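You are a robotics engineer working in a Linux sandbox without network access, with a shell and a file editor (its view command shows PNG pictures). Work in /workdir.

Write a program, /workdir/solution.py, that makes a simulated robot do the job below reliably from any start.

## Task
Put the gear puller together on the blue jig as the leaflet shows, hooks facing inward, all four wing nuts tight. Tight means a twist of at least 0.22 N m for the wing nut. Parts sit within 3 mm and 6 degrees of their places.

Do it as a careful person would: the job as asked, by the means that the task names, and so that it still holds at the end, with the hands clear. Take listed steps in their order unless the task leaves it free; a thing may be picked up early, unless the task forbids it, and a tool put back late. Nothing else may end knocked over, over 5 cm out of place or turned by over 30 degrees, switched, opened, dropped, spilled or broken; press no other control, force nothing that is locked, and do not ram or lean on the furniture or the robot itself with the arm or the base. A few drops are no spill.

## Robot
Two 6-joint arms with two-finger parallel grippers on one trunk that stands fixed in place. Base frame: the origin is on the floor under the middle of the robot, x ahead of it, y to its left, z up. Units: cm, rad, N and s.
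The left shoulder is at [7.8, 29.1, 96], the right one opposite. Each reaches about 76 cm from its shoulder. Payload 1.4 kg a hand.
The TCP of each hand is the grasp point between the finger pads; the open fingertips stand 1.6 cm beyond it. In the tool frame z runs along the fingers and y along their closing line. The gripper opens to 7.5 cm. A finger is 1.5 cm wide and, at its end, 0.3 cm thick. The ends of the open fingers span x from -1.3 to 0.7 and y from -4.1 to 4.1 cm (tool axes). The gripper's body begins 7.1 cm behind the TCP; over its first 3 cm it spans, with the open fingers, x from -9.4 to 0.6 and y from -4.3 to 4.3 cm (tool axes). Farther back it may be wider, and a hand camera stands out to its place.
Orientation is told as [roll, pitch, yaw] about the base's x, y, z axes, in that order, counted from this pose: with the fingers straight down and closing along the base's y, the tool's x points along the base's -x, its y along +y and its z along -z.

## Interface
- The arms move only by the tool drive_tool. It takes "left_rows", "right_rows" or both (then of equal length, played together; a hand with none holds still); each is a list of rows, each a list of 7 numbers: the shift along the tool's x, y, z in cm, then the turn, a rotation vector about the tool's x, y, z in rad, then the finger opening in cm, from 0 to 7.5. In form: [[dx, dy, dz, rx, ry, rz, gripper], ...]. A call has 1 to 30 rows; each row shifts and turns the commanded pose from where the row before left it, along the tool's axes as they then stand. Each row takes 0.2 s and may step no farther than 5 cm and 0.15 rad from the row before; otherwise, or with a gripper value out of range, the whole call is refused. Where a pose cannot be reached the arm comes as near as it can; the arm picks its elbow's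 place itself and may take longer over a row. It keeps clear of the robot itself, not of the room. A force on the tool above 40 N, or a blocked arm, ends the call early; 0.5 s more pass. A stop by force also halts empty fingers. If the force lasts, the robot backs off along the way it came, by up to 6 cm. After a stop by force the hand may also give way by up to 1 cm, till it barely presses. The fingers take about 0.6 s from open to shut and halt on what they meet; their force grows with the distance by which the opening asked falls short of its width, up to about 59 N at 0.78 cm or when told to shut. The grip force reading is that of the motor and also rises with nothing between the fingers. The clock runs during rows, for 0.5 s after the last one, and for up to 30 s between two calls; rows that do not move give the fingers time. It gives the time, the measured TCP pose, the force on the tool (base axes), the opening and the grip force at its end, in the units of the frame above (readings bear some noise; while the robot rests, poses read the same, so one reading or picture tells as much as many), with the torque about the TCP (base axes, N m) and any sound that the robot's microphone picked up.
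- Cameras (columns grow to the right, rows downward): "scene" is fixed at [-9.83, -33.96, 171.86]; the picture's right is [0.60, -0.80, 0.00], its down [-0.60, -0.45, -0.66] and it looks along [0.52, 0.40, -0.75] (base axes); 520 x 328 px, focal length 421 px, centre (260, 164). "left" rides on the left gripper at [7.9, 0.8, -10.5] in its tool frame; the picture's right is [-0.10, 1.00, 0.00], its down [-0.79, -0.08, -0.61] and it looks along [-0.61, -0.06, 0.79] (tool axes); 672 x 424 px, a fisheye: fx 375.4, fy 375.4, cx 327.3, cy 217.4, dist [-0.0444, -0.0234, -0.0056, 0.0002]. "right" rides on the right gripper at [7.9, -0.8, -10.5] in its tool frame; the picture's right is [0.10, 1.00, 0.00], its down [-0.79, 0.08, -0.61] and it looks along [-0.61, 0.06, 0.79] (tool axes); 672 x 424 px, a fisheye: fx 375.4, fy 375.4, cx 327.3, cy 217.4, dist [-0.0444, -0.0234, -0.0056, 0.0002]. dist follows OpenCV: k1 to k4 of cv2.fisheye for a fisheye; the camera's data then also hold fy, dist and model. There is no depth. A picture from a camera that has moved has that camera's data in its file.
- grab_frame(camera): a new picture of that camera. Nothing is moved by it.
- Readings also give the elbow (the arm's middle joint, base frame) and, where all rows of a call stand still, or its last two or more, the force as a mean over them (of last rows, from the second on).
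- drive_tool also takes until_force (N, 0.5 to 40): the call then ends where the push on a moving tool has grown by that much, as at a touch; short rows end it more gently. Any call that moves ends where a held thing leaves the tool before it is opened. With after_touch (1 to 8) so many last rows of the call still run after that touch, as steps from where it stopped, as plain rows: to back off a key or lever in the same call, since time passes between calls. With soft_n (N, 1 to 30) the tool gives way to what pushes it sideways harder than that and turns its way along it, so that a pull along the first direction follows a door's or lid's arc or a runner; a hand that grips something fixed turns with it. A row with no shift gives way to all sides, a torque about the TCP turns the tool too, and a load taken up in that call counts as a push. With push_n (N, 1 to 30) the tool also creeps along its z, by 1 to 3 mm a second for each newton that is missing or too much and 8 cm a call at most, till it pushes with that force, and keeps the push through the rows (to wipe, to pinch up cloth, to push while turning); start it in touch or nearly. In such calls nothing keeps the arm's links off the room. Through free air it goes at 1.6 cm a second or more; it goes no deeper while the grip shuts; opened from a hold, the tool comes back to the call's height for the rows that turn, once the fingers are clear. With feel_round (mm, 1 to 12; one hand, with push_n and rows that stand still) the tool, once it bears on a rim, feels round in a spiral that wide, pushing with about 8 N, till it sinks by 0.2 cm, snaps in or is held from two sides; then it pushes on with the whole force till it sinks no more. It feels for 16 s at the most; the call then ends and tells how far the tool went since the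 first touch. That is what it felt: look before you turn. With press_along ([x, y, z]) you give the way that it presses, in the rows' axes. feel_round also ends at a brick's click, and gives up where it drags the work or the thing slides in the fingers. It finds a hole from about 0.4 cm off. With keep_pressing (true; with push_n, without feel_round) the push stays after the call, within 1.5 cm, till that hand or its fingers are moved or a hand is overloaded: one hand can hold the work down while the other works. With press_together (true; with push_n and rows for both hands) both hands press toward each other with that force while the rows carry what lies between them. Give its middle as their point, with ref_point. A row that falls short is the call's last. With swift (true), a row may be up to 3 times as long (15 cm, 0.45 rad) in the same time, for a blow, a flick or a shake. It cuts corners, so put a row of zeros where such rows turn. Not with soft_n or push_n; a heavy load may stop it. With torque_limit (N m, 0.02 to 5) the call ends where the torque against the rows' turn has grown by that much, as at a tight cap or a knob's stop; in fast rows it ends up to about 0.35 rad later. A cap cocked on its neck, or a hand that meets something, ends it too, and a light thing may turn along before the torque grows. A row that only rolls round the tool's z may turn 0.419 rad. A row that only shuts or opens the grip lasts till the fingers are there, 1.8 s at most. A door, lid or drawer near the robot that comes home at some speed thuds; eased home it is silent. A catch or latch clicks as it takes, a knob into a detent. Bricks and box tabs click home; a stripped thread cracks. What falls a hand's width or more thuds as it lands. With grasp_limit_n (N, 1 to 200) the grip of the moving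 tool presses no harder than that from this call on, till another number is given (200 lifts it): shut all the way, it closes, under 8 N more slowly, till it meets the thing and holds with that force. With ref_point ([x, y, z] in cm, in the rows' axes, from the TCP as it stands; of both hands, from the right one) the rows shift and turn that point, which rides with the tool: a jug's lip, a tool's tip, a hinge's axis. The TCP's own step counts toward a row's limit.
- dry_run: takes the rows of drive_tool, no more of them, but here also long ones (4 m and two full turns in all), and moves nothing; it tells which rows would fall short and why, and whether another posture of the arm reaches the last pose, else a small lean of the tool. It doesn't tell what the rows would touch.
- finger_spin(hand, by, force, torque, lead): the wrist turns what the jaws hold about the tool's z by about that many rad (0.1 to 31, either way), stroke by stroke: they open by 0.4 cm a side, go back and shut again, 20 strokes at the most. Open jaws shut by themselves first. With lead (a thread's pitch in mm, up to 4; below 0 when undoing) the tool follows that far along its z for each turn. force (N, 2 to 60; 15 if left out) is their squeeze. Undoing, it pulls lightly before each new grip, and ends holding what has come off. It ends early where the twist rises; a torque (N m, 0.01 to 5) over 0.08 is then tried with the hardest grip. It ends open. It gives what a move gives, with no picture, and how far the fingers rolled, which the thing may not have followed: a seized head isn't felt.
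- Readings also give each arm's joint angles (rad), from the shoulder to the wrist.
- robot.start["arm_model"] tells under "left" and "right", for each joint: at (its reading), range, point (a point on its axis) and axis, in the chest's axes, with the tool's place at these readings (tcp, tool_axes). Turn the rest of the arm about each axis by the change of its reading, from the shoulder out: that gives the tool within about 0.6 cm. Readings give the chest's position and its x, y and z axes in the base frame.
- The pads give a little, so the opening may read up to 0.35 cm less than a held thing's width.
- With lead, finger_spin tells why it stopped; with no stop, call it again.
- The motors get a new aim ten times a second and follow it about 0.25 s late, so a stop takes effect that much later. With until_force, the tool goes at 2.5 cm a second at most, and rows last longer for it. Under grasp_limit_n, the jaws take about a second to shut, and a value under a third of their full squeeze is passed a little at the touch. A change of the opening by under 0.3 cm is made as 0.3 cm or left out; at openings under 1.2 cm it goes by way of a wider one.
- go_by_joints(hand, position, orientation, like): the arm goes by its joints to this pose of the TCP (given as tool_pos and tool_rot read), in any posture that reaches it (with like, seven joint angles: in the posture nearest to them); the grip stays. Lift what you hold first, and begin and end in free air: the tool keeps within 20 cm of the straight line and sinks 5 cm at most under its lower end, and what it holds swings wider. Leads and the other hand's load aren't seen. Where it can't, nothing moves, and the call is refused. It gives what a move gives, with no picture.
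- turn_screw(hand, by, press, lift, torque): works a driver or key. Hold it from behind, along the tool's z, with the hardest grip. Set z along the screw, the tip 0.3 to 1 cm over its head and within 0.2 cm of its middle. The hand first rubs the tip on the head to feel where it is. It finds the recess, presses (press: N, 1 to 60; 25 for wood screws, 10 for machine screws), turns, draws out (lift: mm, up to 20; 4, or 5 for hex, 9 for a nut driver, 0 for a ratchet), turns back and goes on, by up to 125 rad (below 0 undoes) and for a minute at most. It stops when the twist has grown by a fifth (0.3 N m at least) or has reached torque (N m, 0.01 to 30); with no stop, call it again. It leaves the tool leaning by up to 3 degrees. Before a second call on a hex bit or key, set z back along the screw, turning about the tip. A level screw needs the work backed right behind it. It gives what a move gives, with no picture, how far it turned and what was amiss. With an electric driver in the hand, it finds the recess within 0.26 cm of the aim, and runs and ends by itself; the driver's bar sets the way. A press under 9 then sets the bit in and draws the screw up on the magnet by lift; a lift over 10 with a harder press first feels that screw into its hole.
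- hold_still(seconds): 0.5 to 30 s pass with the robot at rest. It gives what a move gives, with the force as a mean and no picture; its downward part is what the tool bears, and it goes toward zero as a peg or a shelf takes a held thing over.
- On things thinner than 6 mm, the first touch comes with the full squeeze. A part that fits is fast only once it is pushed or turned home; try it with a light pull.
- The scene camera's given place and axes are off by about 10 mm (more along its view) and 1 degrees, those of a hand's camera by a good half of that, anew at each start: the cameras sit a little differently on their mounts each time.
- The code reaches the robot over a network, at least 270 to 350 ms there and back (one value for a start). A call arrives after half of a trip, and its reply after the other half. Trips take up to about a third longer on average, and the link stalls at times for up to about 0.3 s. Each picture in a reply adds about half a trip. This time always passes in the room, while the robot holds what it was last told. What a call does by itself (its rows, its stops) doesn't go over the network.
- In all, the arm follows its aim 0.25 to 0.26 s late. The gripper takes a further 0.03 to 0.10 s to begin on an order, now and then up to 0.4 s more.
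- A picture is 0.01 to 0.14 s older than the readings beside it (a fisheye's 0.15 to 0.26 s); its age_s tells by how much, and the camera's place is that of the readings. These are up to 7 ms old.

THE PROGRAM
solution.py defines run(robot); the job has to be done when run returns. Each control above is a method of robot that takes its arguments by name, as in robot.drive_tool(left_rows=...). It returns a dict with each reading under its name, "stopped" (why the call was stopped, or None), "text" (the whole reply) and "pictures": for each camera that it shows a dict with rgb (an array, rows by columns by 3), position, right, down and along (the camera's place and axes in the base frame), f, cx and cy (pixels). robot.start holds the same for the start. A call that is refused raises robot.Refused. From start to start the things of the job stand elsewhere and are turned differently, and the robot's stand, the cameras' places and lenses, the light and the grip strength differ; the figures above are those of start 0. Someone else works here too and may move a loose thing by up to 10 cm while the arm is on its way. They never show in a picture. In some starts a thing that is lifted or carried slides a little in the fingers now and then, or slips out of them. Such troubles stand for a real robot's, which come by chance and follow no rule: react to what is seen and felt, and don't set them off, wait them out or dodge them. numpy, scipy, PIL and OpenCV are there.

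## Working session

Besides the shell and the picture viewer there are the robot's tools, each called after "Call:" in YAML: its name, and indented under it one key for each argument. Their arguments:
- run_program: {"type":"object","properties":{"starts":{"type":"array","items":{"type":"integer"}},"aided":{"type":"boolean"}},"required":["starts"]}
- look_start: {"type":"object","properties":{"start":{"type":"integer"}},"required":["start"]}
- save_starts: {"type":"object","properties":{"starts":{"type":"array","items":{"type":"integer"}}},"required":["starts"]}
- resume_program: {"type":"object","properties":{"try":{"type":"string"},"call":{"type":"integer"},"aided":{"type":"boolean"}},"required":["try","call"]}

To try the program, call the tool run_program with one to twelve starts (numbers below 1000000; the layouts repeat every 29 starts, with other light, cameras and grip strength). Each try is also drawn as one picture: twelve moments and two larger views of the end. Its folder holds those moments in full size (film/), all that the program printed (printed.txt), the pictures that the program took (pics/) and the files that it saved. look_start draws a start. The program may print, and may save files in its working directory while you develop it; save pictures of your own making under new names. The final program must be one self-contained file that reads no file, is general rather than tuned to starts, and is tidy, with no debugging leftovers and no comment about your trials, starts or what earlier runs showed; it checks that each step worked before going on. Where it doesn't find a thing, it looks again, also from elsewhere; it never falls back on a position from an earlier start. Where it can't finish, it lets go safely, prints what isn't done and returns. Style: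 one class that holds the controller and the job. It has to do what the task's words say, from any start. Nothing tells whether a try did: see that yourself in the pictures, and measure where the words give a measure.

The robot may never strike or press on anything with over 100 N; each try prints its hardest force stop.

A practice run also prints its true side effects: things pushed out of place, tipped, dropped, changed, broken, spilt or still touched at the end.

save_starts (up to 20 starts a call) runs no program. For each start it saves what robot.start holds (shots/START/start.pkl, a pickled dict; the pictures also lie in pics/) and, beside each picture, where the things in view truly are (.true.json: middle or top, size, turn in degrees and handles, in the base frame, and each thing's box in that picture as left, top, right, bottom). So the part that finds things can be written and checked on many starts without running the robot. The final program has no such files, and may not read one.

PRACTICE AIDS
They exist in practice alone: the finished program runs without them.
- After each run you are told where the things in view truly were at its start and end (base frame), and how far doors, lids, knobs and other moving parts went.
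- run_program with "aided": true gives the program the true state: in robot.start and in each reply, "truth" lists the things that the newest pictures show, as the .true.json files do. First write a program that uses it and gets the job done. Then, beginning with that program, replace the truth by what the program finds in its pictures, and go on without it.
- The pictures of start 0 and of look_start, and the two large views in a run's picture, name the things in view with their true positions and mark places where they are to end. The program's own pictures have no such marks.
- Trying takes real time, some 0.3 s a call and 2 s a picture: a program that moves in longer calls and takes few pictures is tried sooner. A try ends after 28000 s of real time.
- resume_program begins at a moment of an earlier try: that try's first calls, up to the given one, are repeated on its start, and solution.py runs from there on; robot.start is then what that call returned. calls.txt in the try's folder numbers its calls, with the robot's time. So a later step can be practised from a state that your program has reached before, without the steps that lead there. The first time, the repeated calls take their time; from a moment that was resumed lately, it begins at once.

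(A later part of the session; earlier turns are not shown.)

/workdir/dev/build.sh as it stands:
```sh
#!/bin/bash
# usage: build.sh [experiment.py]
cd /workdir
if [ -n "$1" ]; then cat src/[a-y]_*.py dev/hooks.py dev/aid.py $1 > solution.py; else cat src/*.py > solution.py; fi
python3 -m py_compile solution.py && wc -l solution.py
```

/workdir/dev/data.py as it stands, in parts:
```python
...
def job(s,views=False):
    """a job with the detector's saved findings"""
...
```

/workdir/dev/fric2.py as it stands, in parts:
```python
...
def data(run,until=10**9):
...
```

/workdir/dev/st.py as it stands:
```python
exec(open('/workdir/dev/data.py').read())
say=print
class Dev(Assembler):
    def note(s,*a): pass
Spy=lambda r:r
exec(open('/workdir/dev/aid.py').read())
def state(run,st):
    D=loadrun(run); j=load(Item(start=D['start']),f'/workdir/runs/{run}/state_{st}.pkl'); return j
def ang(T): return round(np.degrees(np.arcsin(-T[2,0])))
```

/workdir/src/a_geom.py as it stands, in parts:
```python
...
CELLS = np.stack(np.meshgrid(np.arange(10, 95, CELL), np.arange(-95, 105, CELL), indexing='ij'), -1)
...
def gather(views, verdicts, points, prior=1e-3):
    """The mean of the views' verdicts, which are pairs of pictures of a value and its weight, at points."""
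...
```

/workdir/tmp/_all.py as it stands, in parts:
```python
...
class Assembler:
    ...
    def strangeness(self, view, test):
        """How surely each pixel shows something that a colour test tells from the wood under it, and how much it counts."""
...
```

```bash
cd /workdir; cat src/h_place.py
```

```text
    # ------------------------------------------------------------ placing

    def miss(self, arm, goal):
        """How far the held part is from a pose: shift and turn in the base's axes."""
        pose = self.tool(arm) @ arm.held.grip
        return np.r_[pose[:3, 3] - goal[:3, 3], rotvec(pose[:3, :3] @ goal[:3, :3].T)]

    def bearing(self, arm, joints, point, push):
        """The aim at which a point on the tool bears down with a force, but for friction."""
        return self.slack(arm, joints) - jacobian(arm, joints, point)[2] * push / 100 / STIFFNESS

    def tap(self, arm, pose, push=3.0, lift=0.25):
        """Lifts the held part a little, aims it with the wrist and lowers it onto a pose with the shoulder."""
        stance, shoulder, used = self.stance(arm), np.eye(6)[1], [1, 3, 4, 5]
        slope = jacobian(arm, stance, pose[:3, 3])
        step = np.zeros(6)
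        step[used] = np.linalg.solve(slope[[0, 1, 2, 5]][:, used], -self.miss(arm, pose)[[0, 1, 2, 5]])
        friction, rest = self.friction(arm, stance), self.slack(arm, stance + step)
        pull = friction * np.clip(step / 0.002, -1, 1) * (0, 0, 0, 1, 1, 1)
        raised = rest + shoulder * (lift / slope[2, 1] - friction[1])
        down = self.bearing(arm, stance + step, pose[:3, 3], push) + shoulder * friction[1]
        self.drive(arm, [raised - step * (1 - shoulder)] * 2 + [raised + pull] * 2
                   + [(rest + shoulder * friction[1] + down + pull) / 2, down, down])

    def shake(self, arm, count, width=0.02):
        """Offsets of the aim that circle the wrist just beyond its friction, and end in the middle."""
        angles = np.arange(count) * np.pi / 3
        ways = np.c_[np.zeros((count, 3)), np.cos(angles), np.sin(angles), np.sin(0.75 * angles)]
        return np.vstack([ways * (arm.friction + width), np.zeros(6)])

    def drag(self, move, goal):
        """Sets the held bolt or washer down aslant beside its goal, drags it till its low edge catches, and levels it."""
        arm, part, rows = move.arm, move.part, 12
        bolt, cloud, forward_way = part.kind == 'bolt', self.surroundings(), unit(np.cross(self.tool(arm)[:3, 1], Z))
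        options = []
        for way in [goal[:3, :3] @ unit(np.r_[corner, 0]) for corner in hexagon(1)] if bolt else [spin[:3, :3] @ forward_way for spin in spins(4)]:
            pose = frame(goal[:3, 3] + Z * move.seat.drop + 0.22 * way, turn(np.cross(Z, way) * (-0.14 if bolt else 0.2)) @ goal[:3, :3])
            tool = pose @ inverse(part.grip)
            if self.clearance(tool, cloud, part.width, part.width) > 0.1:
                options.append((self.strain(arm, tool[None])[0] - abs(way @ forward_way) + self.chance.normal(0, 0.3), way, pose, tool))
        cost, way, pose, tool = min(options, key=lambda option: option[0], default=[np.inf] * 4)
        if cost > 7:
            return
        self.line(arm, frame(0.45 * Z) @ tool)
        self.reach(arm, frame(0.4 * Z) @ tool, 0.12, 0.2, 0.02, 2, part.grip[:3, 3])
        self.tap(arm, pose)
        self.note('aslant', self.miss(arm, goal))
        stance = self.stance(arm)
        slope = jacobian(arm, stance, pose[:3, 3])
        step = np.linalg.solve(slope, np.r_[-0.4 * way, 0, 0, 0])
        shares = np.minimum(np.arange(1, rows + 2) / (rows - 2), 1)
        self.press_through(arm, [stance + step * share for share in shares], [-2.5 * way * share - 5 * Z for share in shares], slope)
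        self.note('dragged', self.miss(arm, goal))
        here, stops = self.tool(arm) @ part.grip, []
        for k in range(1, rows + 2):
            share, spin = min(k / 6, 1), 0.1 * np.sin((k - 5) * np.pi / 3.5) * (bolt and 5 < k <= rows)
            axes = turn(Z * spin) @ turn(rotvec(goal[:3, :3] @ here[:3, :3].T) * share) @ here[:3, :3]
            stops.append(solve(arm, frame(here[:3, 3] - Z * 0.2 * share, axes) @ inverse(part.grip), 0.0))
        if all(stop is not None for stop in stops):
            self.press_through(arm, stops, [-1.5 * way * (k < 5) - 4 * Z for k in range(rows + 1)], slope)
        self.note('levelled', self.miss(arm, goal))

    def press_through(self, arm, stops, forces, slope):
        """Pulls the joints through stances, shaking gently and pressing with forces at the point whose slope is given."""
        ways = np.clip((np.array(stops) - [self.stance(arm), *stops[:-1]]) / 0.0005, -1, 1)
        ways[:, 1] = 1
        aims = [self.slack(arm, stop) + self.friction(arm, stop) * way + slope[:3].T @ force / 100 / STIFFNESS
                for stop, way, force in zip(stops, ways, forces)]
        self.drive(arm, aims + 0.7 * self.shake(arm, len(stops) - 1, 0))

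    def sink(self, arm, depth, push=4.0, width=0.015):
        """Slides the held part straight down, shaking it so that it doesn't jam."""
        tool, stance = self.tool(arm), self.stance(arm)
        count = int(np.clip(depth / 0.25, 6, 18))
        stops = [solve(arm, frame(-Z * depth * min((k + 1) / (count - 2), 1)) @ tool, 0.0) for k in range(count + 1)]
        if any(stop is None for stop in stops):
            raise Failed('a pose is out of reach')
        point = (tool @ arm.held.grip)[:3, 3]
        pull = self.friction(arm, stance) * np.sign(stops[-1] - stance) * (0, 1, 1, 0, 0, 0)
        self.drive(arm, [self.bearing(arm, stop, point, push) + pull for stop in stops] + self.shake(arm, count, width))

    def suit_grip(self, move):
        """Picks the way round and the height to let go at that suit the part as it sits in the fingers."""
        arm, part, drop, cloud = move.arm, move.part, move.seat.drop, self.surroundings()
        shorts = [drop] if part.kind == 'nut' else np.arange(move.short, min(drop - 0.3, 0.75) + 0.01, 0.1)
        for grip in sorted((part.grip @ alike for alike in KINDS[part.kind].alike), key=lambda grip: -np.trace((move.tool @ grip)[:3, :3])):
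            tool = move.pose @ inverse(grip)
            if tool[2, 2] < -0.5 and all(solve(arm, frame(Z * rise) @ tool, 0.04) is not None for rise in (shorts[0], drop + 0.8)):
                for short in shorts:
                    if self.clearance(frame(Z * short) @ tool, cloud, move.width, move.width + 0.7) > -0.1:
                        part.grip, move.short, move.tool = grip, short, inverse(grip)
                        return
        raise Failed(f'a {part.kind} sits wrongly in the fingers')

    def line_up(self, move):
        """Brings the held part just over where it first touches, going by a view of it and the jig together; gives its goal."""
        arm, part, drop = move.arm, move.part, move.seat.drop
        self.line(arm, frame(Z * (drop + 0.8)) @ move.pose @ inverse(part.grip))
        view = self.look(arm)
        self.held_fit(view, part)
        self.suit_grip(move)
        goal = self.register(view) @ move.pose
        self.reach(arm, frame(Z * (drop + 0.35)) @ goal @ inverse(part.grip), 0.15, 0.2, 0.017, 3, part.grip[:3, 3])
        self.note('aimed', self.miss(arm, goal))
        return goal

    def entered(self, move, goal):
        """Whether the held part has sunk in below where it first touches."""
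        miss = self.miss(move.arm, goal)
        return miss[2] < move.seat.drop - 0.35 and np.linalg.norm(miss[:2]) < 0.6

    def slide_home(self, move, goal):
        """Slides a part that has entered down to where it is let go; a long one may bear a little early, with one end."""
        long, left = move.seat.drop > 1.5, self.miss(move.arm, goal)[2] - move.short
        for _ in range(4):
            if left < 0.2:
                break
            self.sink(move.arm, left)
            self.note('sunk', self.miss(move.arm, goal))
            before, left = left, self.miss(move.arm, goal)[2] - move.short
            if before - left < 0.1 and left < 0.7:
                break
        return left < 0.7 if long else left < 0.35 and self.seated([self.look(move.arm)], move.part, move.seat, move.short + max(left, 0))

    def insert(self, move):
        """Finds the hole by tapping, shaking and dragging, and slides the held part home."""
        arm = move.arm
        for attempt in range(7):
            goal = self.line_up(move)
            for again in range(1 if move.part.kind in ('bolt', 'washer') else 3):
                aim = frame(np.r_[self.chance.normal(0, min(0.02 * (attempt + again), 0.1), 2), 0]) @ goal
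                self.tap(arm, frame(Z * move.seat.drop) @ aim)
                self.note('tap', self.miss(arm, goal))
                if not self.entered(move, goal):
                    self.drive(arm, arm.aim + self.shake(arm, 9))
                    self.note('shaken', self.miss(arm, goal))
                if not self.entered(move, goal) and move.part.kind in ('bolt', 'washer'):
                    self.drag(move, aim)
                if self.entered(move, goal):
                    if self.slide_home(move, goal):
                        return
                    break
            self.lift(arm, max(move.seat.drop + 0.5 - self.miss(arm, goal)[2], 0.3), pace=0.6, learn=False)
        raise Failed(f'a {move.part.kind} would not go into its place')

    def release(self, arm, opening, lift=3.0):
        part, arm.held = arm.held, None
        part.pose = self.tool(arm) @ part.grip
        self.set_grip(arm, opening)
        self.lift(arm, lift, learn=False)

    def seat_fit(self, views, part, seat, short=0.0):
        """The best fit of a part on its seat, or a little short of it, unless one where it hangs higher is clearly better."""
        home, others = self.jig.pose @ seat.pose, self.others(views[0], part)
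        start = frame(Z * short) @ home
        best = settle(views, part.shape, start, start, np.array([0.04, 0.04, 0.06 + 0.3 * short, 0.02, 0.02, 0.02]), others, (4, 3, 3, 2.5))
        starts = [frame(Z * rise) @ home for rise in np.arange(0.3, seat.drop + 0.25, 0.3)]
        if part.kind == 'washer':
            starts += [home @ frame(Z * (seat.drop - 0.2), turn((*axis, 0))) for axis in [*ring(0.45, corners=6), *ring(0.85, corners=8)]]
        fits = [settle(views, part.shape, start, start, np.array([0.1, 0.1, 0.15, 0.08, 0.08, 0.03]), others, (4, 3, 3, 2.5)) for start in starts]
        self.note('seat', part.kind, best.match, gap(home, best.pose), 'else', *[(round(fit.match, 2), gap(home, fit.pose).round(2)) for fit in [max(fits, key=lambda fit: fit.match)]])
        best = max(best, *fits, key=lambda fit: fit.match + 0.07 * (fit is best))
        if part.kind == 'washer':
            face = carry(best.pose, np.c_[ring(0.85), np.full(28, 0.22)])
            yellow = yellowness(np.vstack([sample(colours(view), pixels_of(view, face)) for view in views]))
            best.match *= np.mean(yellow > 0.2) > 0.3
        return best

    def seated(self, views, part, seat, short=0.0):
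        """Whether views show a part down on its seat, or no more than a little short of it."""
        for view in views:
            self.register(view)
        if part.kind == 'nut':
            return self.nut_fit(views, part, seat).match > 0.45
        fit, home = self.seat_fit(views, part, seat, short), self.jig.pose @ seat.pose
        rise = np.clip(fit.pose[2, 3] - home[2, 3], 0, short)
        return fit.match > 0.5 and likeness(part.kind, fit.pose, frame(Z * rise) @ home) < 0.3 + 0.01 * part.shape.radius

    def book(self, part, seat):
        """Notes that a part is on its seat.  Those that sit snugly serve from now on as landmarks."""
        part.seat, seat.part = seat, part
        if part.kind != 'nut':
            part.pose = self.jig.pose @ seat.pose
        if part.kind not in ('nut', 'jaw'):
            self.landmark = solid(*self.landmark.prisms, *[placed(piece, seat.pose) for piece in part.shape.prisms])

    def mount(self, move):
        """Puts the held part on its seat."""
        arm, part = move.arm, move.part
        self.suit_grip(move)
        self.hover(arm, [frame(Z * (move.seat.drop + rise)) @ move.pose @ inverse(part.grip) for rise in (3, 2, 1.2)])
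        move.arrived = True
        if part.kind == 'nut':
            return self.start_nut(move)
        self.insert(move)
        self.release(arm, part.width + 0.85)
        if not self.seated([self.look(arm)], part, move.seat):
            raise Failed(f'a {part.kind} is not on its seat')
        self.book(part, move.seat)

    def set_down(self, arm, pose):
        """Lays the held part down, and lets go once it bears on the ground."""
        part = arm.held
        tool = pose @ inverse(part.grip)
        tool = frame(Z * max(0.05 - self.box_gap(hand_points(tool, part.width + 1), HAND[:, 3]), 0)) @ tool
        self.hover(arm, [frame(Z * rise) @ tool for rise in (3, 1.5)])
        self.touch_down(arm, tool)
        self.release(arm, part.width + 1.2, 4)
        self.lay(part)

    def confirm(self, part):
        """Checks that a part lies as it was laid down, and else looks for it."""
        with suppress(Failed):
            if not KINDS[part.kind].topple:
                part.sway = KINDS[part.kind].sway * (part.kind == 'yoke')
                return self.relocate(self.look(self.active), part)
        self.seek(part, [middle_of(part)])

    def put_aside(self, arm):
        """Lays the held part down on the nearest free place that the arm reaches with it."""
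        part, options = arm.held, []
        here, cloud = self.tool(arm) @ part.grip, self.surroundings()
        for yaw in np.arange(-3, 4) * 0.4:
            poses, tight = self.rests(part, turn(Z * yaw) @ here[:3, :3])
            costs = tight + self.strain(arm, poses @ inverse(part.grip)) + 0.1 * np.linalg.norm(poses[:, :3, 3] - here[:3, 3], axis=1)
            options += [(cost, pose) for cost, pose in zip(costs, poses) if np.isfinite(cost)]
        for _, pose in sorted(options, key=lambda option: option[0])[:200]:
            if self.clearance(frame(0.6 * Z) @ pose @ inverse(part.grip), cloud, part.width, part.width + 1.2) > 0.25:
                return self.set_down(arm, pose)
        raise Failed('no free place was found')
```

```bash
cd /workdir; cat src/i_nut.py src/j_main.py src/z_run.py; cat dev/hooks.py; cat tmp/t4.py tmp/t5.py; cat dev/det.py
```

```text
    # ------------------------------------------------------------ screwing

    def twist(self, arm, angle, push=2.0, step=0.14, **options):
        """Turns the held nut clockwise about the upright through its middle, bearing down on it."""
        tool, stance = self.tool(arm), self.stance(arm)
        middle, count = (tool @ arm.held.grip)[:3, 3], int(abs(angle) / step) + 1
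        stops = [solve(arm, level(*middle - Z * PITCH * part / (2 * np.pi), -part) @ frame(-middle) @ tool, 0.01)
                 for part in angle * np.arange(1, count + 1) / count]
        stops = list(takewhile(lambda stop: stop is not None and stop[2] > min(TAUT + 0.22, stance[2] - 0.03), stops))
        if not stops:
            return True
        ways = np.clip(np.diff(stops, axis=0, prepend=[stance]) / 0.003, -1, 1)
        ways[:, 1] = np.maximum(ways[:, 1], 0) + 0.3 * np.minimum(ways[:, 1], 0)
        aims = [self.bearing(arm, stop, middle, push) + self.friction(arm, stop) * way for stop, way in zip(stops, ways)]
        return self.drive(arm, aims + aims[-1:], **options)

    def wobble(self, arm):
        """How far the held nut follows a light push to either side."""
        rest, places = self.slack(arm, self.stance(arm)), []
        for side in (1, -1):
            self.drive(arm, [rest + np.eye(6)[4] * side * (arm.friction + 0.03)] * 2)
            places.append((self.tool(arm) @ arm.held.grip)[:3, 3])
        return np.linalg.norm(places[1] - places[0])

    def start_nut(self, move):
        """Sets the held nut on its bolt and turns it till the thread has taken."""
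        arm, nut, drop = move.arm, move.part, move.seat.drop
        for attempt in range(6):
            goal = self.line_up(move)
            for _ in range(4):
                self.tap(arm, frame(Z * drop) @ goal)
                self.note('tap', self.miss(arm, goal))
                if np.linalg.norm(self.miss(arm, goal)[:2]) < 0.1:
                    break
            self.book(nut, move.seat)
            self.twist(arm, np.pi, 4)
            self.note('twisted', self.miss(arm, goal))
            wobble = self.wobble(arm)
            self.note('wobble', wobble)
            if wobble < 0.5:
                return self.release(arm, move.width + 1.3, OVER_WINGS)
            self.twist(arm, -np.pi - 0.5, 0)
            nut.seat = move.seat.part = None
            self.lift(arm, 1)
            self.hover(arm, [frame(Z * (drop + rise)) @ move.pose @ inverse(nut.grip) for rise in (2, 1.2)])
        raise Failed('a nut would not take to its thread')

    def nut_fit(self, views, nut, seat):
        """Fits a nut on its bolt to views: it can only be turned and stand higher or lower."""
        home, others, fits = self.jig.pose @ seat.pose, self.others(views[0], nut), []
        yaw, rise = heading(nut.pose) - heading(home), np.clip(nut.pose[2, 3] - home[2, 3], 0, seat.drop)
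        for starts in ([(yaw, rise), (yaw + 0.2, rise), (yaw - 0.2, rise)], product(np.arange(12) * NOTCH, (0.1, 0.45, 0.8))):
            for start in (home @ level(0, 0, rise, yaw) for yaw, rise in starts):
                fits.append(settle(views, nut.shape, start, start, np.array([0.04, 0.04, 0.2, 0.01, 0.01, 0.15]), others))
            fit = max(fits, key=lambda fit: fit.match)
            if fit.match > 0.55:
                break
        self.note('nut', fit.match, gap(home, fit.pose), 'off', gap(nut.pose, fit.pose))
        nut.pose = fit.pose
        return fit

    def find_nut(self, nut):
        """Looks at the nut under the hand.  Gives how high it stands over its seat."""
        view = self.look(self.active)
        slip, fit = self.register(view), self.nut_fit([view], nut, nut.seat)
        if fit.match < 0.35:
            raise Failed('a nut is not on its bolt')
        nut.pose = slip @ fit.pose
        return fit.pose[2, 3] - (self.jig.pose @ nut.seat.pose)[2, 3]

    def swing(self, arm, nut, goal, opening):
        """Takes the open fingers over a nut's wings and down to a grip on it."""
        middle, tool, above = nut.pose[:3, 3], self.tool(arm), frame(Z * OVER_WINGS) @ goal
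        if self.active is not arm or np.linalg.norm(tool[:3, 3] - above[:3, 3]) > 3:
            self.hover(arm, [frame(Z) @ above, above], opening)
        else:
            rolled = (self.stance(arm)[5] - postures(arm, goal, -1)[5]) * -arm.signs[5]
            angle = rolled + wrap(np.arctan2(*goal[1::-1, 1]) - np.arctan2(*tool[1::-1, 1]) - rolled)
            count = int(abs(angle) / 0.27) + 1
            self.line(arm, *[level(*middle, -angle * k / count) @ frame(-middle) @ above for k in range(count)[::-1]], grips=opening)
        self.reach(arm, above, 0.3, 0.8, 0.07, 2)
        self.line(arm, goal)
        miss = self.reach(arm, goal, 0.2, 0.17, 0.04)
        self.note('swung', miss, gap(goal, self.tool(arm)))
        if miss > 3:
            raise Failed('the fingers did not get round a nut')

    def torque(self, arm):
        """The reading of the clockwise twist, which holds some of the wrist's friction."""
        return self.now[arm.name + '_moment'][2]

    def pull_up(self, arm, idle):
        """Turns a nut that has begun to bind on in small steps.  Gives the greatest twist that it took, over that of running free."""
        twist = self.torque(arm) - idle
        with suppress(Failed):
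            for _ in range(6):
                if twist < TIGHT + 0.08:
                    self.twist(arm, 0.09, step=0.03)
                    self.note('proof', self.now[arm.name + '_moment'], idle)
                    twist = max(twist, self.torque(arm) - idle)
        return twist

    def tighten(self, nut):
        """Runs a nut down its bolt, stroke by stroke, and pulls it tight."""
        grips, idle = grips_of('nut'), 0.1
        poses, costs, free = self.turning(nut, nut.seat, 0.05)
        worth = free - 0.8 * (costs + grips.costs)
        side = np.argmax(np.maximum(worth.max(2), -20).mean(0) + [arm is self.active for arm in self.arms])
        arm, free, worth, onward = self.arms[side], free[:, side], worth[:, side], worth[:, side].max(1)
        for stroke in range(60):
            if stroke % 3 == 0:
                self.anchor(self.active, self.active.aim)
            rise = self.find_nut(nut)
            notch = np.argmin([abs(wrap(heading(pose) - heading(nut.pose))) for pose in poses])
            goals = level(*nut.pose[:3, 3], heading(nut.pose)) @ grips.tools
            options = [(worth[notch, k] - free[notch, k] + steps + max(onward[(notch + steps) % len(poses)], -20), k, steps)
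                       for k in np.flatnonzero(np.isfinite(worth[notch])) for steps in range(1, free[notch, k] + 1)
                       if all(solve(arm, frame(Z * lift) @ goals[k], 0.04) is not None for lift in (0, OVER_WINGS))]
            if not options:
                raise Failed('no grip on a nut was found')
            _, k, steps = max(options)
            self.note('stroke', stroke, arm.name, steps, grips.widths[k], grips.costs[k], np.degrees(np.arcsin(-goals[k][2, 0])))
            self.swing(arm, nut, goals[k], grips.widths[k] + 1.3)
            self.shut(arm, nut, grips.widths[k], 35 if grips.widths[k] < 3 else 200)
            freely = self.twist(arm, steps * NOTCH, step=0.14 if rise > 0.2 else 0.09, torque_limit=0.3)
            self.note('twisted', freely, self.now[arm.name + '_moment'], self.miss(arm, nut.pose))
            if rise > 0.2:
                idle = np.clip((idle + self.torque(arm)) / 2, 0.1, 0.25)
            tight = not (freely and self.torque(arm) < idle + 0.12) and self.pull_up(arm, idle) > TIGHT
            self.release(arm, grips.widths[k] + 1.3, OVER_WINGS)
            if tight and self.find_nut(nut) < 0.2:
                nut.seat.tight = True
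                return self.lift(arm, 2)
        raise Failed('a nut did not get tight')

    # ------------------------------------------------------------ the job

    def free_hand(self):
        """Empties the working hand safely and lifts it clear.  Gives the place over which it let go."""
        arm = self.active
        for _ in range(3):
            if arm.held is not None and arm.held.seat is None and self.opening(arm) > 0.1:
                arm.held.width = self.opening(arm)
                with suppress(Failed):
                    self.lift(arm, max(PLATE + 8 - self.tool(arm)[2, 3], 1), pace=0.8)
                    self.put_aside(arm)
        tool, arm.held = self.tool(arm), None
        with suppress(Failed):
            self.set_grip(arm, np.clip(self.opening(arm) + 0.8, 1.5, 7.5))
            self.lift(arm, max(PLATE + 9 - tool[2, 3], 0.5))
        return np.r_[carry(tool, Z)[:2], PLATE]

    def recover(self, part, seat=None):
        """After a mishap, frees the hand and finds the part again; first of all on its seat, if it may be there."""
        holds = self.active.held is part and part.seat is None and self.opening(self.active) > 0.1
        places = [self.free_hand(), middle_of(part)]
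        if holds:
            return self.confirm(part)
        if seat is not None:
            part.seat = seat.part = None
            views = self.inspect((self.jig.pose @ seat.pose)[:3, 3])
            if views and self.seated(views, part, seat):
                return self.book(part, seat)
            if views and part.kind != 'nut' and (fit := self.seat_fit(views, part, seat)).match > 0.55:
                part.pose, part.sway = fit.pose, KINDS[part.kind].sway
                return
        self.seek(part, places[:1 + (np.linalg.norm(places[0] - places[1]) > 10)])

    def advance(self, seat):
        """Makes the next move toward filling a seat."""
        move = self.next_move(seat)
        arm, part, start = move.arm, move.part, move.part.pose
        self.note('=== move', seat.kind, part.kind, move.arm.name, bool(move.seat), move.cost, part.pose[:3, 3].round(1).tolist(),
                  np.degrees(np.arcsin(-(part.pose @ move.tool)[2, 0])), move.width, self.now['time_s'])
        try:
            if not self.take(move):
                return
            if move.seat:
                return self.mount(move)
            self.set_down(arm, move.pose)
            self.confirm(part)
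        except Failed as trouble:
            self.note('!! trouble', trouble)
            self.setbacks += [(arm, start @ move.tool), (arm, move.pose @ move.tool)]
            self.recover(part, move.seat if move.arrived else None)

    def fill(self, seat):
        """Works till a seat has its part, and a nut is tight."""
        self.setbacks, surveys, begun = [], 0, self.now['time_s']
        while self.now['time_s'] < begun + 1500:
            try:
                if seat.part is None:
                    self.advance(seat)
                elif seat.kind == 'nut' and not seat.tight:
                    self.tighten(seat.part)
                else:
                    return
            except Failed as trouble:
                self.note('!! trouble', trouble)
                if seat.part is not None:
                    self.setbacks.append((self.active, self.tool(self.active)))
                    self.recover(seat.part, seat)
                elif (surveys := surveys + 1) < 3:
                    self.parts = [part for part in self.parts if part.seat is not None]
                    self.search()
                else:
                    raise
        raise Failed(f'a {seat.kind} could not be put in its place')

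    def work(self):
        try:
            self.get_ready()
            for seat in self.seats:
                self.fill(seat)
        except Failed as trouble:
            undone = [seat.kind for seat in self.seats if seat.part is None or seat.kind == 'nut' and not seat.tight]
            print(f'Not finished, because {trouble}. Still to be fitted: {", ".join(undone)}.')
            if self.active:
                self.free_hand()
        with suppress(Failed):
            self.park(self.active)


def run(robot):
    Assembler(robot).work()


import pickle, time
cv2.setNumThreads(1)
np.set_printoptions(precision=2, suppress=True, linewidth=200)
T_START=time.time(); LIMIT=60
class Spy:
    def __init__(s, robot):
        s.r=robot; s.start=robot.start; s.Refused=robot.Refused; s.log=[]; s.n=0; s.job=None; s.last=robot.start
    def __getattr__(s, name):
        f=getattr(s.r,name)
        def call(**k):
            if time.time()-T_START>LIMIT*60: raise TimeoutError('dev limit')
            r=f(**k); s.n+=1; s.last=r
            if r.get('stopped') or any('out of reach' in key for key in r): say('!!',s.n,name,r.get('stopped'),[r[t] for t in r if 'out of reach' in t])
            snd=[l for l in r['text'].split('\n') if 'sound' in l or 'hear' in l or 'micro' in l]
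            if snd: say('!! sound',s.n,snd)
            return r
        return call
import builtins,sys,traceback
def say(*a):
    with open('log.txt','a') as f: builtins.print(*a,file=f)
def fmt(x):
    if isinstance(x,np.ndarray) and x.shape==(6,): return '[%5.1f %5.1f %5.1f |%5.1f %5.1f %5.1f]'%(*x[:3]*10,*np.degrees(x[3:]))
    if isinstance(x,np.ndarray) and x.shape==(3,): return '[%5.1f %5.1f %5.1f]'%(*x*10,)
    if isinstance(x,float): return '%.2f'%x
    return str(x)
class Dev(Assembler):
    def note(s,*a):
        say(s.robot.n,*map(fmt,a))
        if s.log and s.log[-1]['kind']=='pic' and 'tag' not in s.log[-1]: s.log[-1]['tag']=a[0]
    def __init__(s, robot):
        spy=Spy(robot); super().__init__(spy); s.log=[]; s.t0=time.time()
    def look(s, arm, *a, **k):
        v=super().look(arm,*a,**k); r=s.robot.last; pic=dict(r['pictures'][arm.name])
        pic['rgb']=cv2.imencode('.jpg',pic['rgb'],[cv2.IMWRITE_JPEG_QUALITY,97,cv2.IMWRITE_JPEG_SAMPLING_FACTOR,cv2.IMWRITE_JPEG_SAMPLING_FACTOR_444])[1]
        v.n=s.robot.n
        s.log.append(dict(kind='pic',n=s.robot.n,h=arm.name,pic=pic,truth=r.get('truth'),t=s.now['time_s'],q=v.joints,aim=arm.aim.copy(),op=v.opening,pose=v.pose.copy(),error=arm.error.copy(),
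            white=arm.white,jig=s.jig.pose,parts=[(p.kind,p.pose,p.grip if p is arm.held else None,p.seat is not None) for p in s.parts]))
        return v
    def drive(s, arm, aims, *a, **k):
        q0=s.joints(arm); ok=super().drive(arm,aims,*a,**k)
        s.log.append(dict(kind='move',n=s.robot.n,h=arm.name,q0=q0,aim=arm.aim.copy(),q=s.joints(arm),t=s.now['time_s'],F=s.now[arm.name+'_ft_force'],M=s.now[arm.name+'_moment'],op=s.opening(arm),ff=s.now[arm.name+'_finger_force']))
        return ok
    def save(s):
        st={k:v for k,v in s.robot.start.items()}
        pickle.dump(dict(start=st,log=s.log),open('log.pkl','wb'))
exec(open('/workdir/dev/st.py').read())
run='032_start44'; D=loadrun(run); j=state(run,'s0'); A={a.name:a for a in j.arms}
V=[]
for e in D['pics']:
    if e['n']<=98:
        p=dict(e['pic']);p['rgb']=rgb(e); V.append(j.view_of(A[e['h']],p,e['q'],e['op']))
print(j.fixtures[1].pose[:3,3],heading(j.fixtures[1].pose))
P=np.array([26.7,-59.3,75.5]); near=j.best_views(V,P,4); ims=[]
for v in near:
    ver=j.strangeness(v,tint); v.raw=v.rgb
    ims.append(crop(v,draw(v,[(j.fixtures[1].shape,j.fixtures[1].pose)],s=2),P,170,140,2))
    ims.append(crop(v,cv2.resize(np.uint8(np.dstack([ver[...,0]*ver[...,1],ver[...,0]*ver[...,1],ver[...,1]*0.3+ver[...,0]*0.7])*255),None,fx=2,fy=2),P,170,140,2))
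mont(ims,'/workdir/tmp/a.png',4,1,['']*8)
ver=[j.strangeness(v,tint) for v in V]
plan = np.max([gather(V, ver, np.dstack([CELLS, j.heights + rise]), 0.15) for rise in (0.4, 1.2)], 0); plan=cv2.GaussianBlur(plan,(0,0),0.6**.5)
c=cell_of(P); print((plan[c[0]-6:c[0]+7,c[1]-10:c[1]+7]*100).astype(int))
j.note=print; print(j.identify(['nut'],P[:2],V,ver).merit)
exec(open('/workdir/dev/st.py').read())
import textwrap
o=open('/workdir/tmp/e_see_old.py').read(); exec(textwrap.dedent(o[o.index("    def strangeness"):o.index("    def explain")]))
ims=[]
for run,fx in (('032_start44',1),('032_start33',1),('032_start53',2),('032_start29',1)):
    D=loadrun(run); j=state(run,'s0'); A={a.name:a for a in j.arms}; V=[]
    for e in D['pics'][:48]:
        p=dict(e['pic']);p['rgb']=rgb(e); V.append(j.view_of(A[e['h']],p,e['q'],e['op']))
    P=carry(j.fixtures[fx].pose,(-8,0,0)); v=j.best_views(V,P,4)[1]; j.parts=[]
    show=lambda ver:np.uint8(np.dstack([ver[...,0]*ver[...,1],ver[...,0]*ver[...,1],ver[...,1]*0.3+ver[...,0]*0.7])*255)
    t=time.time(); new=j.strangeness(v,tint); print(time.time()-t)
    ims+=[cv2.resize(x[::-1,::-1],None,fx=.7,fy=.7,interpolation=cv2.INTER_AREA) for x in (v.rgb[:,:,::-1].copy(),show(strangeness(j,v,tint)),show(new))]
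mont(ims,'/workdir/tmp/a.png',3,1,['']*len(ims))
exec(open('/workdir/dev/data.py').read())
def mosaic(j,V,sc=0.125):
    c=j.jig.pose[:3,3]
    xs,ys=np.arange(c[0]+32,c[0]-28,-sc),np.arange(c[1]+56,c[1]-62,-sc)
    cells=np.stack(np.meshgrid(xs,ys,[75.0],indexing='ij'),-1)[:,:,0]
    im=np.zeros(cells.shape,np.uint8); best=np.full(cells.shape[:2],1e9)
    for v in V:
        at=pixels_of(v,cells); d=np.linalg.norm(cells-v.pose[:3,3],axis=-1)+1e9*(sample(v.usable,at,cv2.INTER_NEAREST)==0)
        d=np.linalg.norm((cells-v.pose[:3,3])[...,:2],axis=-1)+d*0.3
        m=d<best; im[m]=(255*(sample(v.raw,at)[m]/255)**0.75)[:,::-1]; best[m]=d[m]
    px=lambda p:np.round(np.c_[(ys[0]-p[:,1])/sc,(xs[0]-p[:,0])/sc]).astype(int)
    for t in j.fixtures+j.parts:
        col={'bolt':(0,255,0),'nut':(255,0,255),'jaw':(0,255,255),'yoke':(255,255,0)}.get(t.kind,(255,255,255))
        for pr in t.shape.prisms[:1 if t in j.fixtures else 9]:
            cv2.polylines(im,[cv2.convexHull(px(carry(t.pose,pr.corners)).astype(np.int32))],True,col,1)
    b,h=j.boxes[-4]; cv2.polylines(im,[px(carry(b,[(-h[0],-h[1],-13),(-h[0],h[1],-13)])).astype(np.int32)],False,(0,0,255),1)
    return im
NAMES={'link bolt':'bolt','wing nut':'nut','puller link':'link','brass washer':'washer','puller jaw':'jaw','puller yoke':'yoke'}
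def run(s,verbose=False):
    j,V,T=survey(s); t=time.time(); notes=[]
    j.note=lambda *a:notes.append(' '.join(map(str,a)))
    for v in V[4:20]:
        f=j.jig_fit(v,0.3)
        if f: j.sightings.append(Item(arm=v.arm,joints=v.joints,camera=inverse(f.pose)@v.pose,doubt=f.doubt+np.diag(np.repeat([0.06,0.002],3)**2)))
    j.sharpen(V); j.chart(V); t1=time.time(); j.find_parts(V); t2=time.time()
    out=f'{s}: t {t1-t:.0f}+{t2-t1:.0f} n{len(j.sightings)} '+notes[0]+' missing '+str({k:j.missing(k) for k in KINDS if j.missing(k)})
    for tr in T:
        k=NAMES.get(tr['name'])
        if k:
            ds=[(np.linalg.norm((carry(p.pose,(p.shape.cloud.min(0)+p.shape.cloud.max(0))/2)-tr['centre'])*(1,1,3)),p) for p in j.parts if p.kind==k]
            d,p=min(ds,key=lambda x:x[0],default=(99,None))
            tilt=p and np.degrees(np.arccos(p.pose[2,2]))
            if d>4.5 or abs(tilt-tr['tilt'])>8: out+=f"\n   ?? {k} {tr['centre']} t{tr['tilt']} d={d:.1f} tilt={tilt}"
    out+='\n   '+' '.join(f"{k}:"+','.join('%.2f'%p.merit for p in j.parts if p.kind==k) for k in KINDS)
    print(out,flush=True)
    if verbose: print('\n'.join(n for n in notes if n.startswith('ident')))
    cv2.imwrite(f'/workdir/tmp/det{s}.png',mosaic(j,V))
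    pickle.dump(dict(errors=[a.error for a in j.arms],fixtures=[f.pose for f in j.fixtures],parts=[(p.kind,p.pose,p.sway) for p in j.parts],boxes=j.boxes,top=j.top,heights=j.heights),open(f'/workdir/tmp/det{s}.pkl','wb'))
    return j,V
if __name__=='__main__':
    cv2.setNumThreads(1)
    for s in sys.argv[1:]: run(int(s),len(sys.argv)<4)
```

```bash
cd /workdir; mkdir -p tmp/det_bak; cp tmp/det*.pkl tmp/det_bak/; dev/build.sh; cat dev/data.py | head -40; python3 tmp/t4.py 2>&1 | tail -20; cat tmp/d1_old.txt | head -20
```

```text
2096 solution.py
exec(open('/workdir/dev/lib.py').read())
RUNS={int(r.split('start')[1]):r.split('/')[-1] for r in sorted(glob.glob('/workdir/runs/02[345]_*'))}
def survey(s):
    run=RUNS[s]; d=loadrun(run); j=Assembler(Item(start=d['start'])); A={a.name:a for a in j.arms}
    (j.arms[0].error,j.arms[1].error),j.jig.pose=pickle.load(open(f'/workdir/runs/{run}/cal.pkl','rb'))
    j.note=lambda *a:None
    views=[];T={}
    for e in d['pics']:
        p=dict(e['pic']);p['rgb']=rgb(e); v=j.view_of(A[e['h']],p,e['q'],e['op']); v.raw=p['rgb']; v.tag=e.get('tag'); views.append(v)
        for t in e['truth'] or (): T[(t['name'],tuple(np.round(np.array(t['centre'])/1.0)))]=t
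    return j,views,list(T.values())
def job(s,views=False):
    """a job with the detector's saved findings"""
    if views: j,V,T=survey(s)
    else: j=Assembler(Item(start=pickle.load(open(f'/workdir/shots/{s}/start.pkl','rb')))) if 0 else Assembler(Item(start=loadrun(RUNS[s])['start'])); V=None
    d=pickle.load(open(f'/workdir/tmp/det{s}.pkl','rb')); j.note=lambda *a:None
    for a,e in zip(j.arms,d['errors']): a.error=e
    j.jig.pose=d['fixtures'][0]; j.fixtures[1:]=[Item(kind=k,shape=sh,pose=p) for (k,sh),p in zip(BOARDS.items(),d['fixtures'][1:])]
    j.parts=[Item(kind=k,shape=KINDS[k].shape,pose=p,sway=w,grip=None,seat=None,merit=0.6) for k,p,w in d['parts']]
    j.boxes,j.top,j.heights=j.stand+d['boxes'][-4:],d['top'],d['heights']; j.leaflet=d['boxes'][-4][0]
    for v in V or (): v.pose,v.tool=j.camera(v.arm,v.joints),tool_at(v.arm,v.joints)
    return (j,V) if views else j
[ 40.005 -52.027  74.83 ] 0.0028910735821577964
[[33 42 45 45 48 47 40 43 41 30 26 23 17 13 12 14 19]
 [48 59 63 64 63 59 57 60 61 58 57 50 37 26 19 16 20]
 [49 61 66 68 64 60 62 66 67 70 75 72 64 54 40 27 21]
 [50 60 67 70 66 59 58 64 67 74 81 83 80 74 61 41 26]
 [56 65 71 75 71 63 58 64 73 81 85 88 88 84 73 51 34]
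 [60 69 74 76 73 66 60 64 78 86 88 89 90 88 77 54 38]
 [53 61 65 67 65 61 56 59 72 85 90 91 90 85 69 49 37]
 [39 43 45 48 49 47 44 47 60 78 86 88 86 76 56 37 28]
 [29 30 30 33 33 31 30 32 42 60 75 81 79 61 36 22 16]
 [25 26 27 28 26 22 21 23 32 45 64 73 68 41 17  9  7]
 [23 24 27 29 26 21 18 19 25 35 49 54 46 20  5  2  1]
 [21 23 28 33 32 24 18 16 19 23 29 27 21  9  3  2  1]
 [22 26 33 40 39 30 21 16 14 12 11  9  8  6  6  6  5]]
identify [ 26.7 -59.3] ['nut t0 m0.76 r1.28', 'nut t0 m0.77 r1.28']
0.7682853650049929
0: t 4+36 n40 boards [[0.51, 0.54], [0.3, 0.59]] missing {}
   bolt:0.72,0.64,0.56,0.55 link:0.65,0.83,0.80,0.79 washer:0.60,0.57,0.68,0.67 nut:0.69,0.65,0.65,0.60 jaw:0.76,0.58 yoke:0.72
1: t 4+33 n38 boards [[0.63, 0.69], [0.36, 0.68]] missing {}
   bolt:0.77,0.70,0.70,0.69 link:0.81,0.81,0.79,0.84 washer:0.66,0.66,0.69,0.71 nut:0.71,0.71,0.70,0.67 jaw:0.74,0.72 yoke:0.60
2: t 4+33 n39 boards [[0.6, 0.69], [0.31, 0.56]] missing {}
   bolt:0.75,0.70,0.65,0.45 link:0.79,0.79,0.78,0.78 washer:0.74,0.74,0.76,0.75 nut:0.78,0.69,0.67,0.65 jaw:0.82,0.73 yoke:0.75
3: t 4+36 n37 boards [[0.54, 0.62], [0.29, 0.51]] missing {}
   ?? bolt [67.5, -33.7, 76.0] t0 d=4.8 tilt=0.002742195753837851
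   bolt:0.70,0.68,0.62,0.59 link:0.66,0.66,0.67,0.71 washer:0.56,0.58,0.64,0.58 nut:0.73,0.71,0.65,0.55 jaw:0.80,0.78 yoke:0.58
4: t 4+31 n39 boards [[0.55, 0.58], [0.32, 0.57]] missing {}
   bolt:0.76,0.67,0.63,0.61 link:0.62,0.73,0.76,0.80 washer:0.63,0.63,0.71,0.76 nut:0.79,0.78,0.65,0.65 jaw:0.77,0.65 yoke:0.73
5: t 4+33 n39 boards [[0.61, 0.72], [0.35, 0.63]] missing {}
   bolt:0.74,0.69,0.64,0.63 link:0.68,0.74,0.79,0.78 washer:0.73,0.71,0.73,0.73 nut:0.69,0.68,0.68,0.66 jaw:0.85,0.64 yoke:0.77
6: t 4+33 n39 boards [[0.61, 0.68], [0.35, 0.66]] missing {}
   bolt:0.73,0.72,0.67,0.66 link:0.77,0.78,0.77,0.78 washer:0.68,0.69,0.73,0.71 nut:0.70,0.68,0.67,0.65 jaw:0.72,0.71 yoke:0.73
7: t 4+31 n40 boards [[0.6, 0.65], [0.33, 0.67]] missing {}
   bolt:0.80,0.77,0.72,0.66 link:0.78,0.80,0.72,0.74 washer:0.62,0.67,0.78,0.80 nut:0.77,0.75,0.74,0.74 jaw:0.76,0.72 yoke:0.78
8: t 4+39 n39 boards [[0.51, 0.53], [0.31, 0.55]] missing {}
   bolt:0.73,0.66,0.65,0.54 link:0.80,0.60,0.60,0.54 washer:0.66,0.67,0.66,0.68 nut:0.74,0.71,0.67,0.60 jaw:0.72,0.68 yoke:0.73
9: t 4+31 n38 boards [[0.62, 0.6], [0.31, 0.64]] missing {}
```

```bash
cd /workdir; (python3 dev/det.py 0 1 2 3 4 5 6 7 8 9 10 11 12 13 > tmp/d1.txt 2>&1 &) ; python3 dev/det.py 14 15 16 17 18 19 20 21 23 25 26 27 28 > tmp/d2.txt 2>&1; cat tmp/d1.txt tmp/d2.txt | cut -c1-170
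```

```text
Still running in the background as job /tmp/bash_jobs.1000/a47f4ee223ce (pid 12331).
```

```bash
cd /workdir; sleep 30; cat tmp/d1.txt tmp/d2.txt | cut -c1-170; pgrep -f det.py
```

```text
0: t 4+44 n40 boards [[0.51, 0.54], [0.3, 0.59]] missing {}
   bolt:0.72,0.64,0.56,0.56 link:0.65,0.83,0.80,0.79 washer:0.60,0.57,0.68,0.67 nut:0.69,0.65,0.65,0.60 jaw:0.76,0.68 yoke:0.72
1: t 3+42 n38 boards [[0.63, 0.69], [0.36, 0.68]] missing {}
   bolt:0.77,0.70,0.70,0.69 link:0.81,0.81,0.79,0.84 washer:0.66,0.66,0.69,0.71 nut:0.77,0.70,0.69,0.67 jaw:0.83,0.79 yoke:0.60
2: t 3+40 n39 boards [[0.6, 0.69], [0.31, 0.56]] missing {}
   bolt:0.76,0.71,0.65,0.45 link:0.79,0.79,0.78,0.78 washer:0.74,0.74,0.76,0.75 nut:0.78,0.74,0.68,0.65 jaw:0.82,0.81 yoke:0.75
3: t 4+42 n37 boards [[0.54, 0.62], [0.29, 0.51]] missing {}
   ?? bolt [67.5, -33.7, 76.0] t0 d=4.8 tilt=0.0038306010163231484
   bolt:0.70,0.68,0.61,0.59 link:0.66,0.66,0.67,0.71 washer:0.56,0.58,0.64,0.58 nut:0.72,0.71,0.65,0.55 jaw:0.89,0.89 yoke:0.58
4: t 3+39 n39 boards [[0.55, 0.58], [0.32, 0.57]] missing {}
   bolt:0.76,0.67,0.63,0.61 link:0.62,0.73,0.76,0.80 washer:0.63,0.63,0.71,0.76 nut:0.81,0.78,0.65,0.64 jaw:0.77,0.74 yoke:0.73
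5: t 3+46 n39 boards [[0.61, 0.72], [0.35, 0.63]] missing {}
   bolt:0.78,0.69,0.69,0.66 link:0.68,0.74,0.79,0.78 washer:0.73,0.71,0.73,0.73 nut:0.69,0.68,0.68,0.68 jaw:0.85,0.70 yoke:0.77
6: t 4+43 n39 boards [[0.61, 0.68], [0.35, 0.66]] missing {}
   bolt:0.73,0.72,0.67,0.67 link:0.77,0.78,0.77,0.78 washer:0.68,0.69,0.73,0.71 nut:0.70,0.68,0.66,0.65 jaw:0.79,0.75 yoke:0.73
7: t 4+46 n40 boards [[0.6, 0.65], [0.33, 0.67]] missing {}
   bolt:0.80,0.77,0.72,0.65 link:0.78,0.80,0.72,0.74 washer:0.62,0.67,0.78,0.80 nut:0.77,0.75,0.74,0.74 jaw:0.84,0.78 yoke:0.78
8: t 4+49 n39 boards [[0.51, 0.53], [0.31, 0.55]] missing {}
   bolt:0.73,0.66,0.64,0.56 link:0.80,0.60,0.60,0.54 washer:0.66,0.67,0.66,0.68 nut:0.76,0.70,0.67,0.60 jaw:0.85,0.75 yoke:0.73
9: t 3+39 n38 boards [[0.62, 0.6], [0.31, 0.64]] missing {}
   bolt:0.67,0.64,0.61,0.59 link:0.72,0.71,0.76,0.75 washer:0.73,0.70,0.70,0.69 nut:0.73,0.72,0.72,0.71 jaw:0.80,0.76 yoke:0.67
10: t 4+45 n37 boards [[0.54, 0.6], [0.38, 0.66]] missing {}
   bolt:0.65,0.64,0.64,0.58 link:0.70,0.65,0.73,0.67 washer:0.69,0.59,0.60,0.56 nut:0.68,0.66,0.64,0.42 jaw:0.85,0.84 yoke:0.77
11: t 4+41 n39 boards [[0.65, 0.65], [0.36, 0.69]] missing {}
   bolt:0.72,0.69,0.63,0.62 link:0.73,0.76,0.73,0.77 washer:0.74,0.70,0.77,0.75 nut:0.77,0.73,0.70,0.69 jaw:0.81,0.64 yoke:0.75
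12: t 3+38 n38 boards [[0.56, 0.51], [0.28, 0.51]] missing {}
   bolt:0.69,0.68,0.66,0.57 link:0.78,0.82,0.80,0.69 washer:0.60,0.61,0.61,0.63 nut:0.65,0.65,0.62,0.62 jaw:0.87,0.75 yoke:0.76
13: t 3+40 n36 boards [[0.57, 0.59], [0.25, 0.47]] missing {'nut': 1}
   bolt:0.68,0.63,0.57,0.56 link:0.64,0.77,0.79,0.78 washer:0.67,0.74,0.72,0.69 nut:0.66,0.58,0.53 jaw:0.61,0.55 yoke:0.60
14: t 3+44 n38 boards [[0.62, 0.67], [0.32, 0.55]] missing {}
   bolt:0.80,0.78,0.71,0.68 link:0.79,0.80,0.75,0.77 washer:0.68,0.78,0.76,0.75 nut:0.78,0.75,0.68,0.64 jaw:0.81,0.67 yoke:0.71
15: t 3+44 n38 boards [[0.56, 0.62], [0.35, 0.73]] missing {'bolt': 2}
   ?? bolt [24.6, -29.8, 76.0] t0 d=22.0 tilt=0.03777699688059693
   ?? bolt [26.0, -20.5, 76.0] t0 d=31.4 tilt=0.03777699688059693
   bolt:0.62,0.58 link:0.72,0.64,0.62,0.59 washer:0.73,0.68,0.69,0.66 nut:0.73,0.69,0.57,0.54 jaw:0.86,0.77 yoke:0.73
16: t 3+41 n38 boards [[0.58, 0.61], [0.34, 0.62]] missing {}
   bolt:0.74,0.70,0.56,0.54 link:0.55,0.72,0.71,0.62 washer:0.59,0.56,0.61,0.57 nut:0.70,0.64,0.63,0.62 jaw:0.73,0.67 yoke:0.67
17: t 3+42 n39 boards [[0.67, 0.71], [0.37, 0.67]] missing {}
   bolt:0.70,0.69,0.64,0.61 link:0.66,0.78,0.82,0.80 washer:0.66,0.66,0.68,0.66 nut:0.80,0.68,0.67,0.63 jaw:0.83,0.82 yoke:0.69
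18: t 3+45 n38 boards [[0.63, 0.6], [0.32, 0.58]] missing {}
   bolt:0.70,0.69,0.56,0.53 link:0.74,0.80,0.70,0.68 washer:0.74,0.71,0.74,0.76 nut:0.79,0.79,0.77,0.76 jaw:0.80,0.65 yoke:0.61
19: t 3+41 n35 boards [[0.56, 0.56], [0.28, 0.53]] missing {}
   ?? yoke [28.4, 40.9, 76.1] t25 d=1.0 tilt=36.024802319825014
   bolt:0.69,0.66,0.61,0.47 link:0.70,0.74,0.80,0.74 washer:0.66,0.60,0.66,0.67 nut:0.71,0.68,0.62,0.61 jaw:0.69,0.61 yoke:0.54
20: t 3+46 n39 boards [[0.62, 0.63], [0.28, 0.57]] missing {}
   bolt:0.68,0.66,0.57,0.54 link:0.77,0.77,0.80,0.79 washer:0.65,0.57,0.63,0.59 nut:0.72,0.68,0.64,0.58 jaw:0.85,0.75 yoke:0.63
21: t 4+45 n38 boards [[0.59, 0.57], [0.31, 0.52]] missing {}
   bolt:0.65,0.64,0.54,0.51 link:0.71,0.67,0.71,0.77 washer:0.72,0.64,0.68,0.68 nut:0.78,0.73,0.66,0.65 jaw:0.75,0.66 yoke:0.61
23: t 4+46 n39 boards [[0.52, 0.56], [0.28, 0.52]] missing {}
   bolt:0.62,0.57,0.57,0.41 link:0.69,0.84,0.82,0.76 washer:0.63,0.66,0.69,0.69 nut:0.74,0.74,0.72,0.59 jaw:0.83,0.77 yoke:0.70
25: t 4+45 n38 boards [[0.52, 0.55], [0.34, 0.62]] missing {}
   bolt:0.63,0.62,0.54,0.53 link:0.57,0.63,0.67,0.70 washer:0.60,0.62,0.62,0.63 nut:0.68,0.68,0.63,0.60 jaw:0.85,0.64 yoke:0.70
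26: t 3+44 n38 boards [[0.64, 0.66], [0.36, 0.65]] missing {}
   bolt:0.63,0.61,0.61,0.60 link:0.49,0.70,0.71,0.77 washer:0.64,0.66,0.74,0.71 nut:0.76,0.75,0.71,0.66 jaw:0.82,0.81 yoke:0.73
27: t 3+43 n39 boards [[0.61, 0.62], [0.34, 0.67]] missing {}
   bolt:0.66,0.65,0.65,0.55 link:0.59,0.71,0.76,0.73 washer:0.67,0.64,0.70,0.65 nut:0.75,0.74,0.73,0.66 jaw:0.83,0.77 yoke:0.78
28: t 3+37 n38 boards [[0.61, 0.66], [0.31, 0.61]] missing {}
   bolt:0.76,0.61,0.60,0.59 link:0.74,0.83,0.77,0.80 washer:0.58,0.69,0.73,0.72 nut:0.82,0.73,0.57,0.54 jaw:0.84,0.81 yoke:0.67
12334
```

```bash
cd /workdir; cat > tmp/t6.py <<'E'
exec(open('/workdir/dev/data.py').read())
import sys
ims=[]
for s in map(int,sys.argv[1:]):
    j,V=job(s,True)
    j.parts=[p for p in j.parts if p.kind not in ('bolt','nut')]
    ver=[j.strangeness(v,tint) for v in V]
    plan = np.max([gather(V, ver, np.dstack([CELLS, j.heights + rise]), 0.15) for rise in (0.4, 1.2)], 0); plan=cv2.GaussianBlur(plan,(0,0),0.6**.5)
    peaks=np.argwhere((plan == ndimage.maximum_filter(plan, 5)) & (plan > 0.25)); peaks=peaks[np.argsort(-plan[tuple(peaks.T)])]
    im=cv2.cvtColor(cv2.resize(np.uint8(plan[:170,60:400]*255),None,fx=4,fy=4,interpolation=cv2.INTER_NEAREST),cv2.COLOR_GRAY2BGR)[::-1,::-1].copy()
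    for k,p in enumerate(peaks): cv2.putText(im,str(k),(int(1360-4*(p[1]-60)),int(680-4*p[0])),0,0.4,(0,0,255) if k<24 else (0,255,0))
    print(s,len(peaks)); ims.append(im)
cv2.imwrite('/workdir/tmp/a.png',np.vstack(ims))
E
python3 tmp/t6.py 15 13
```

```text
15 111
13 76
```

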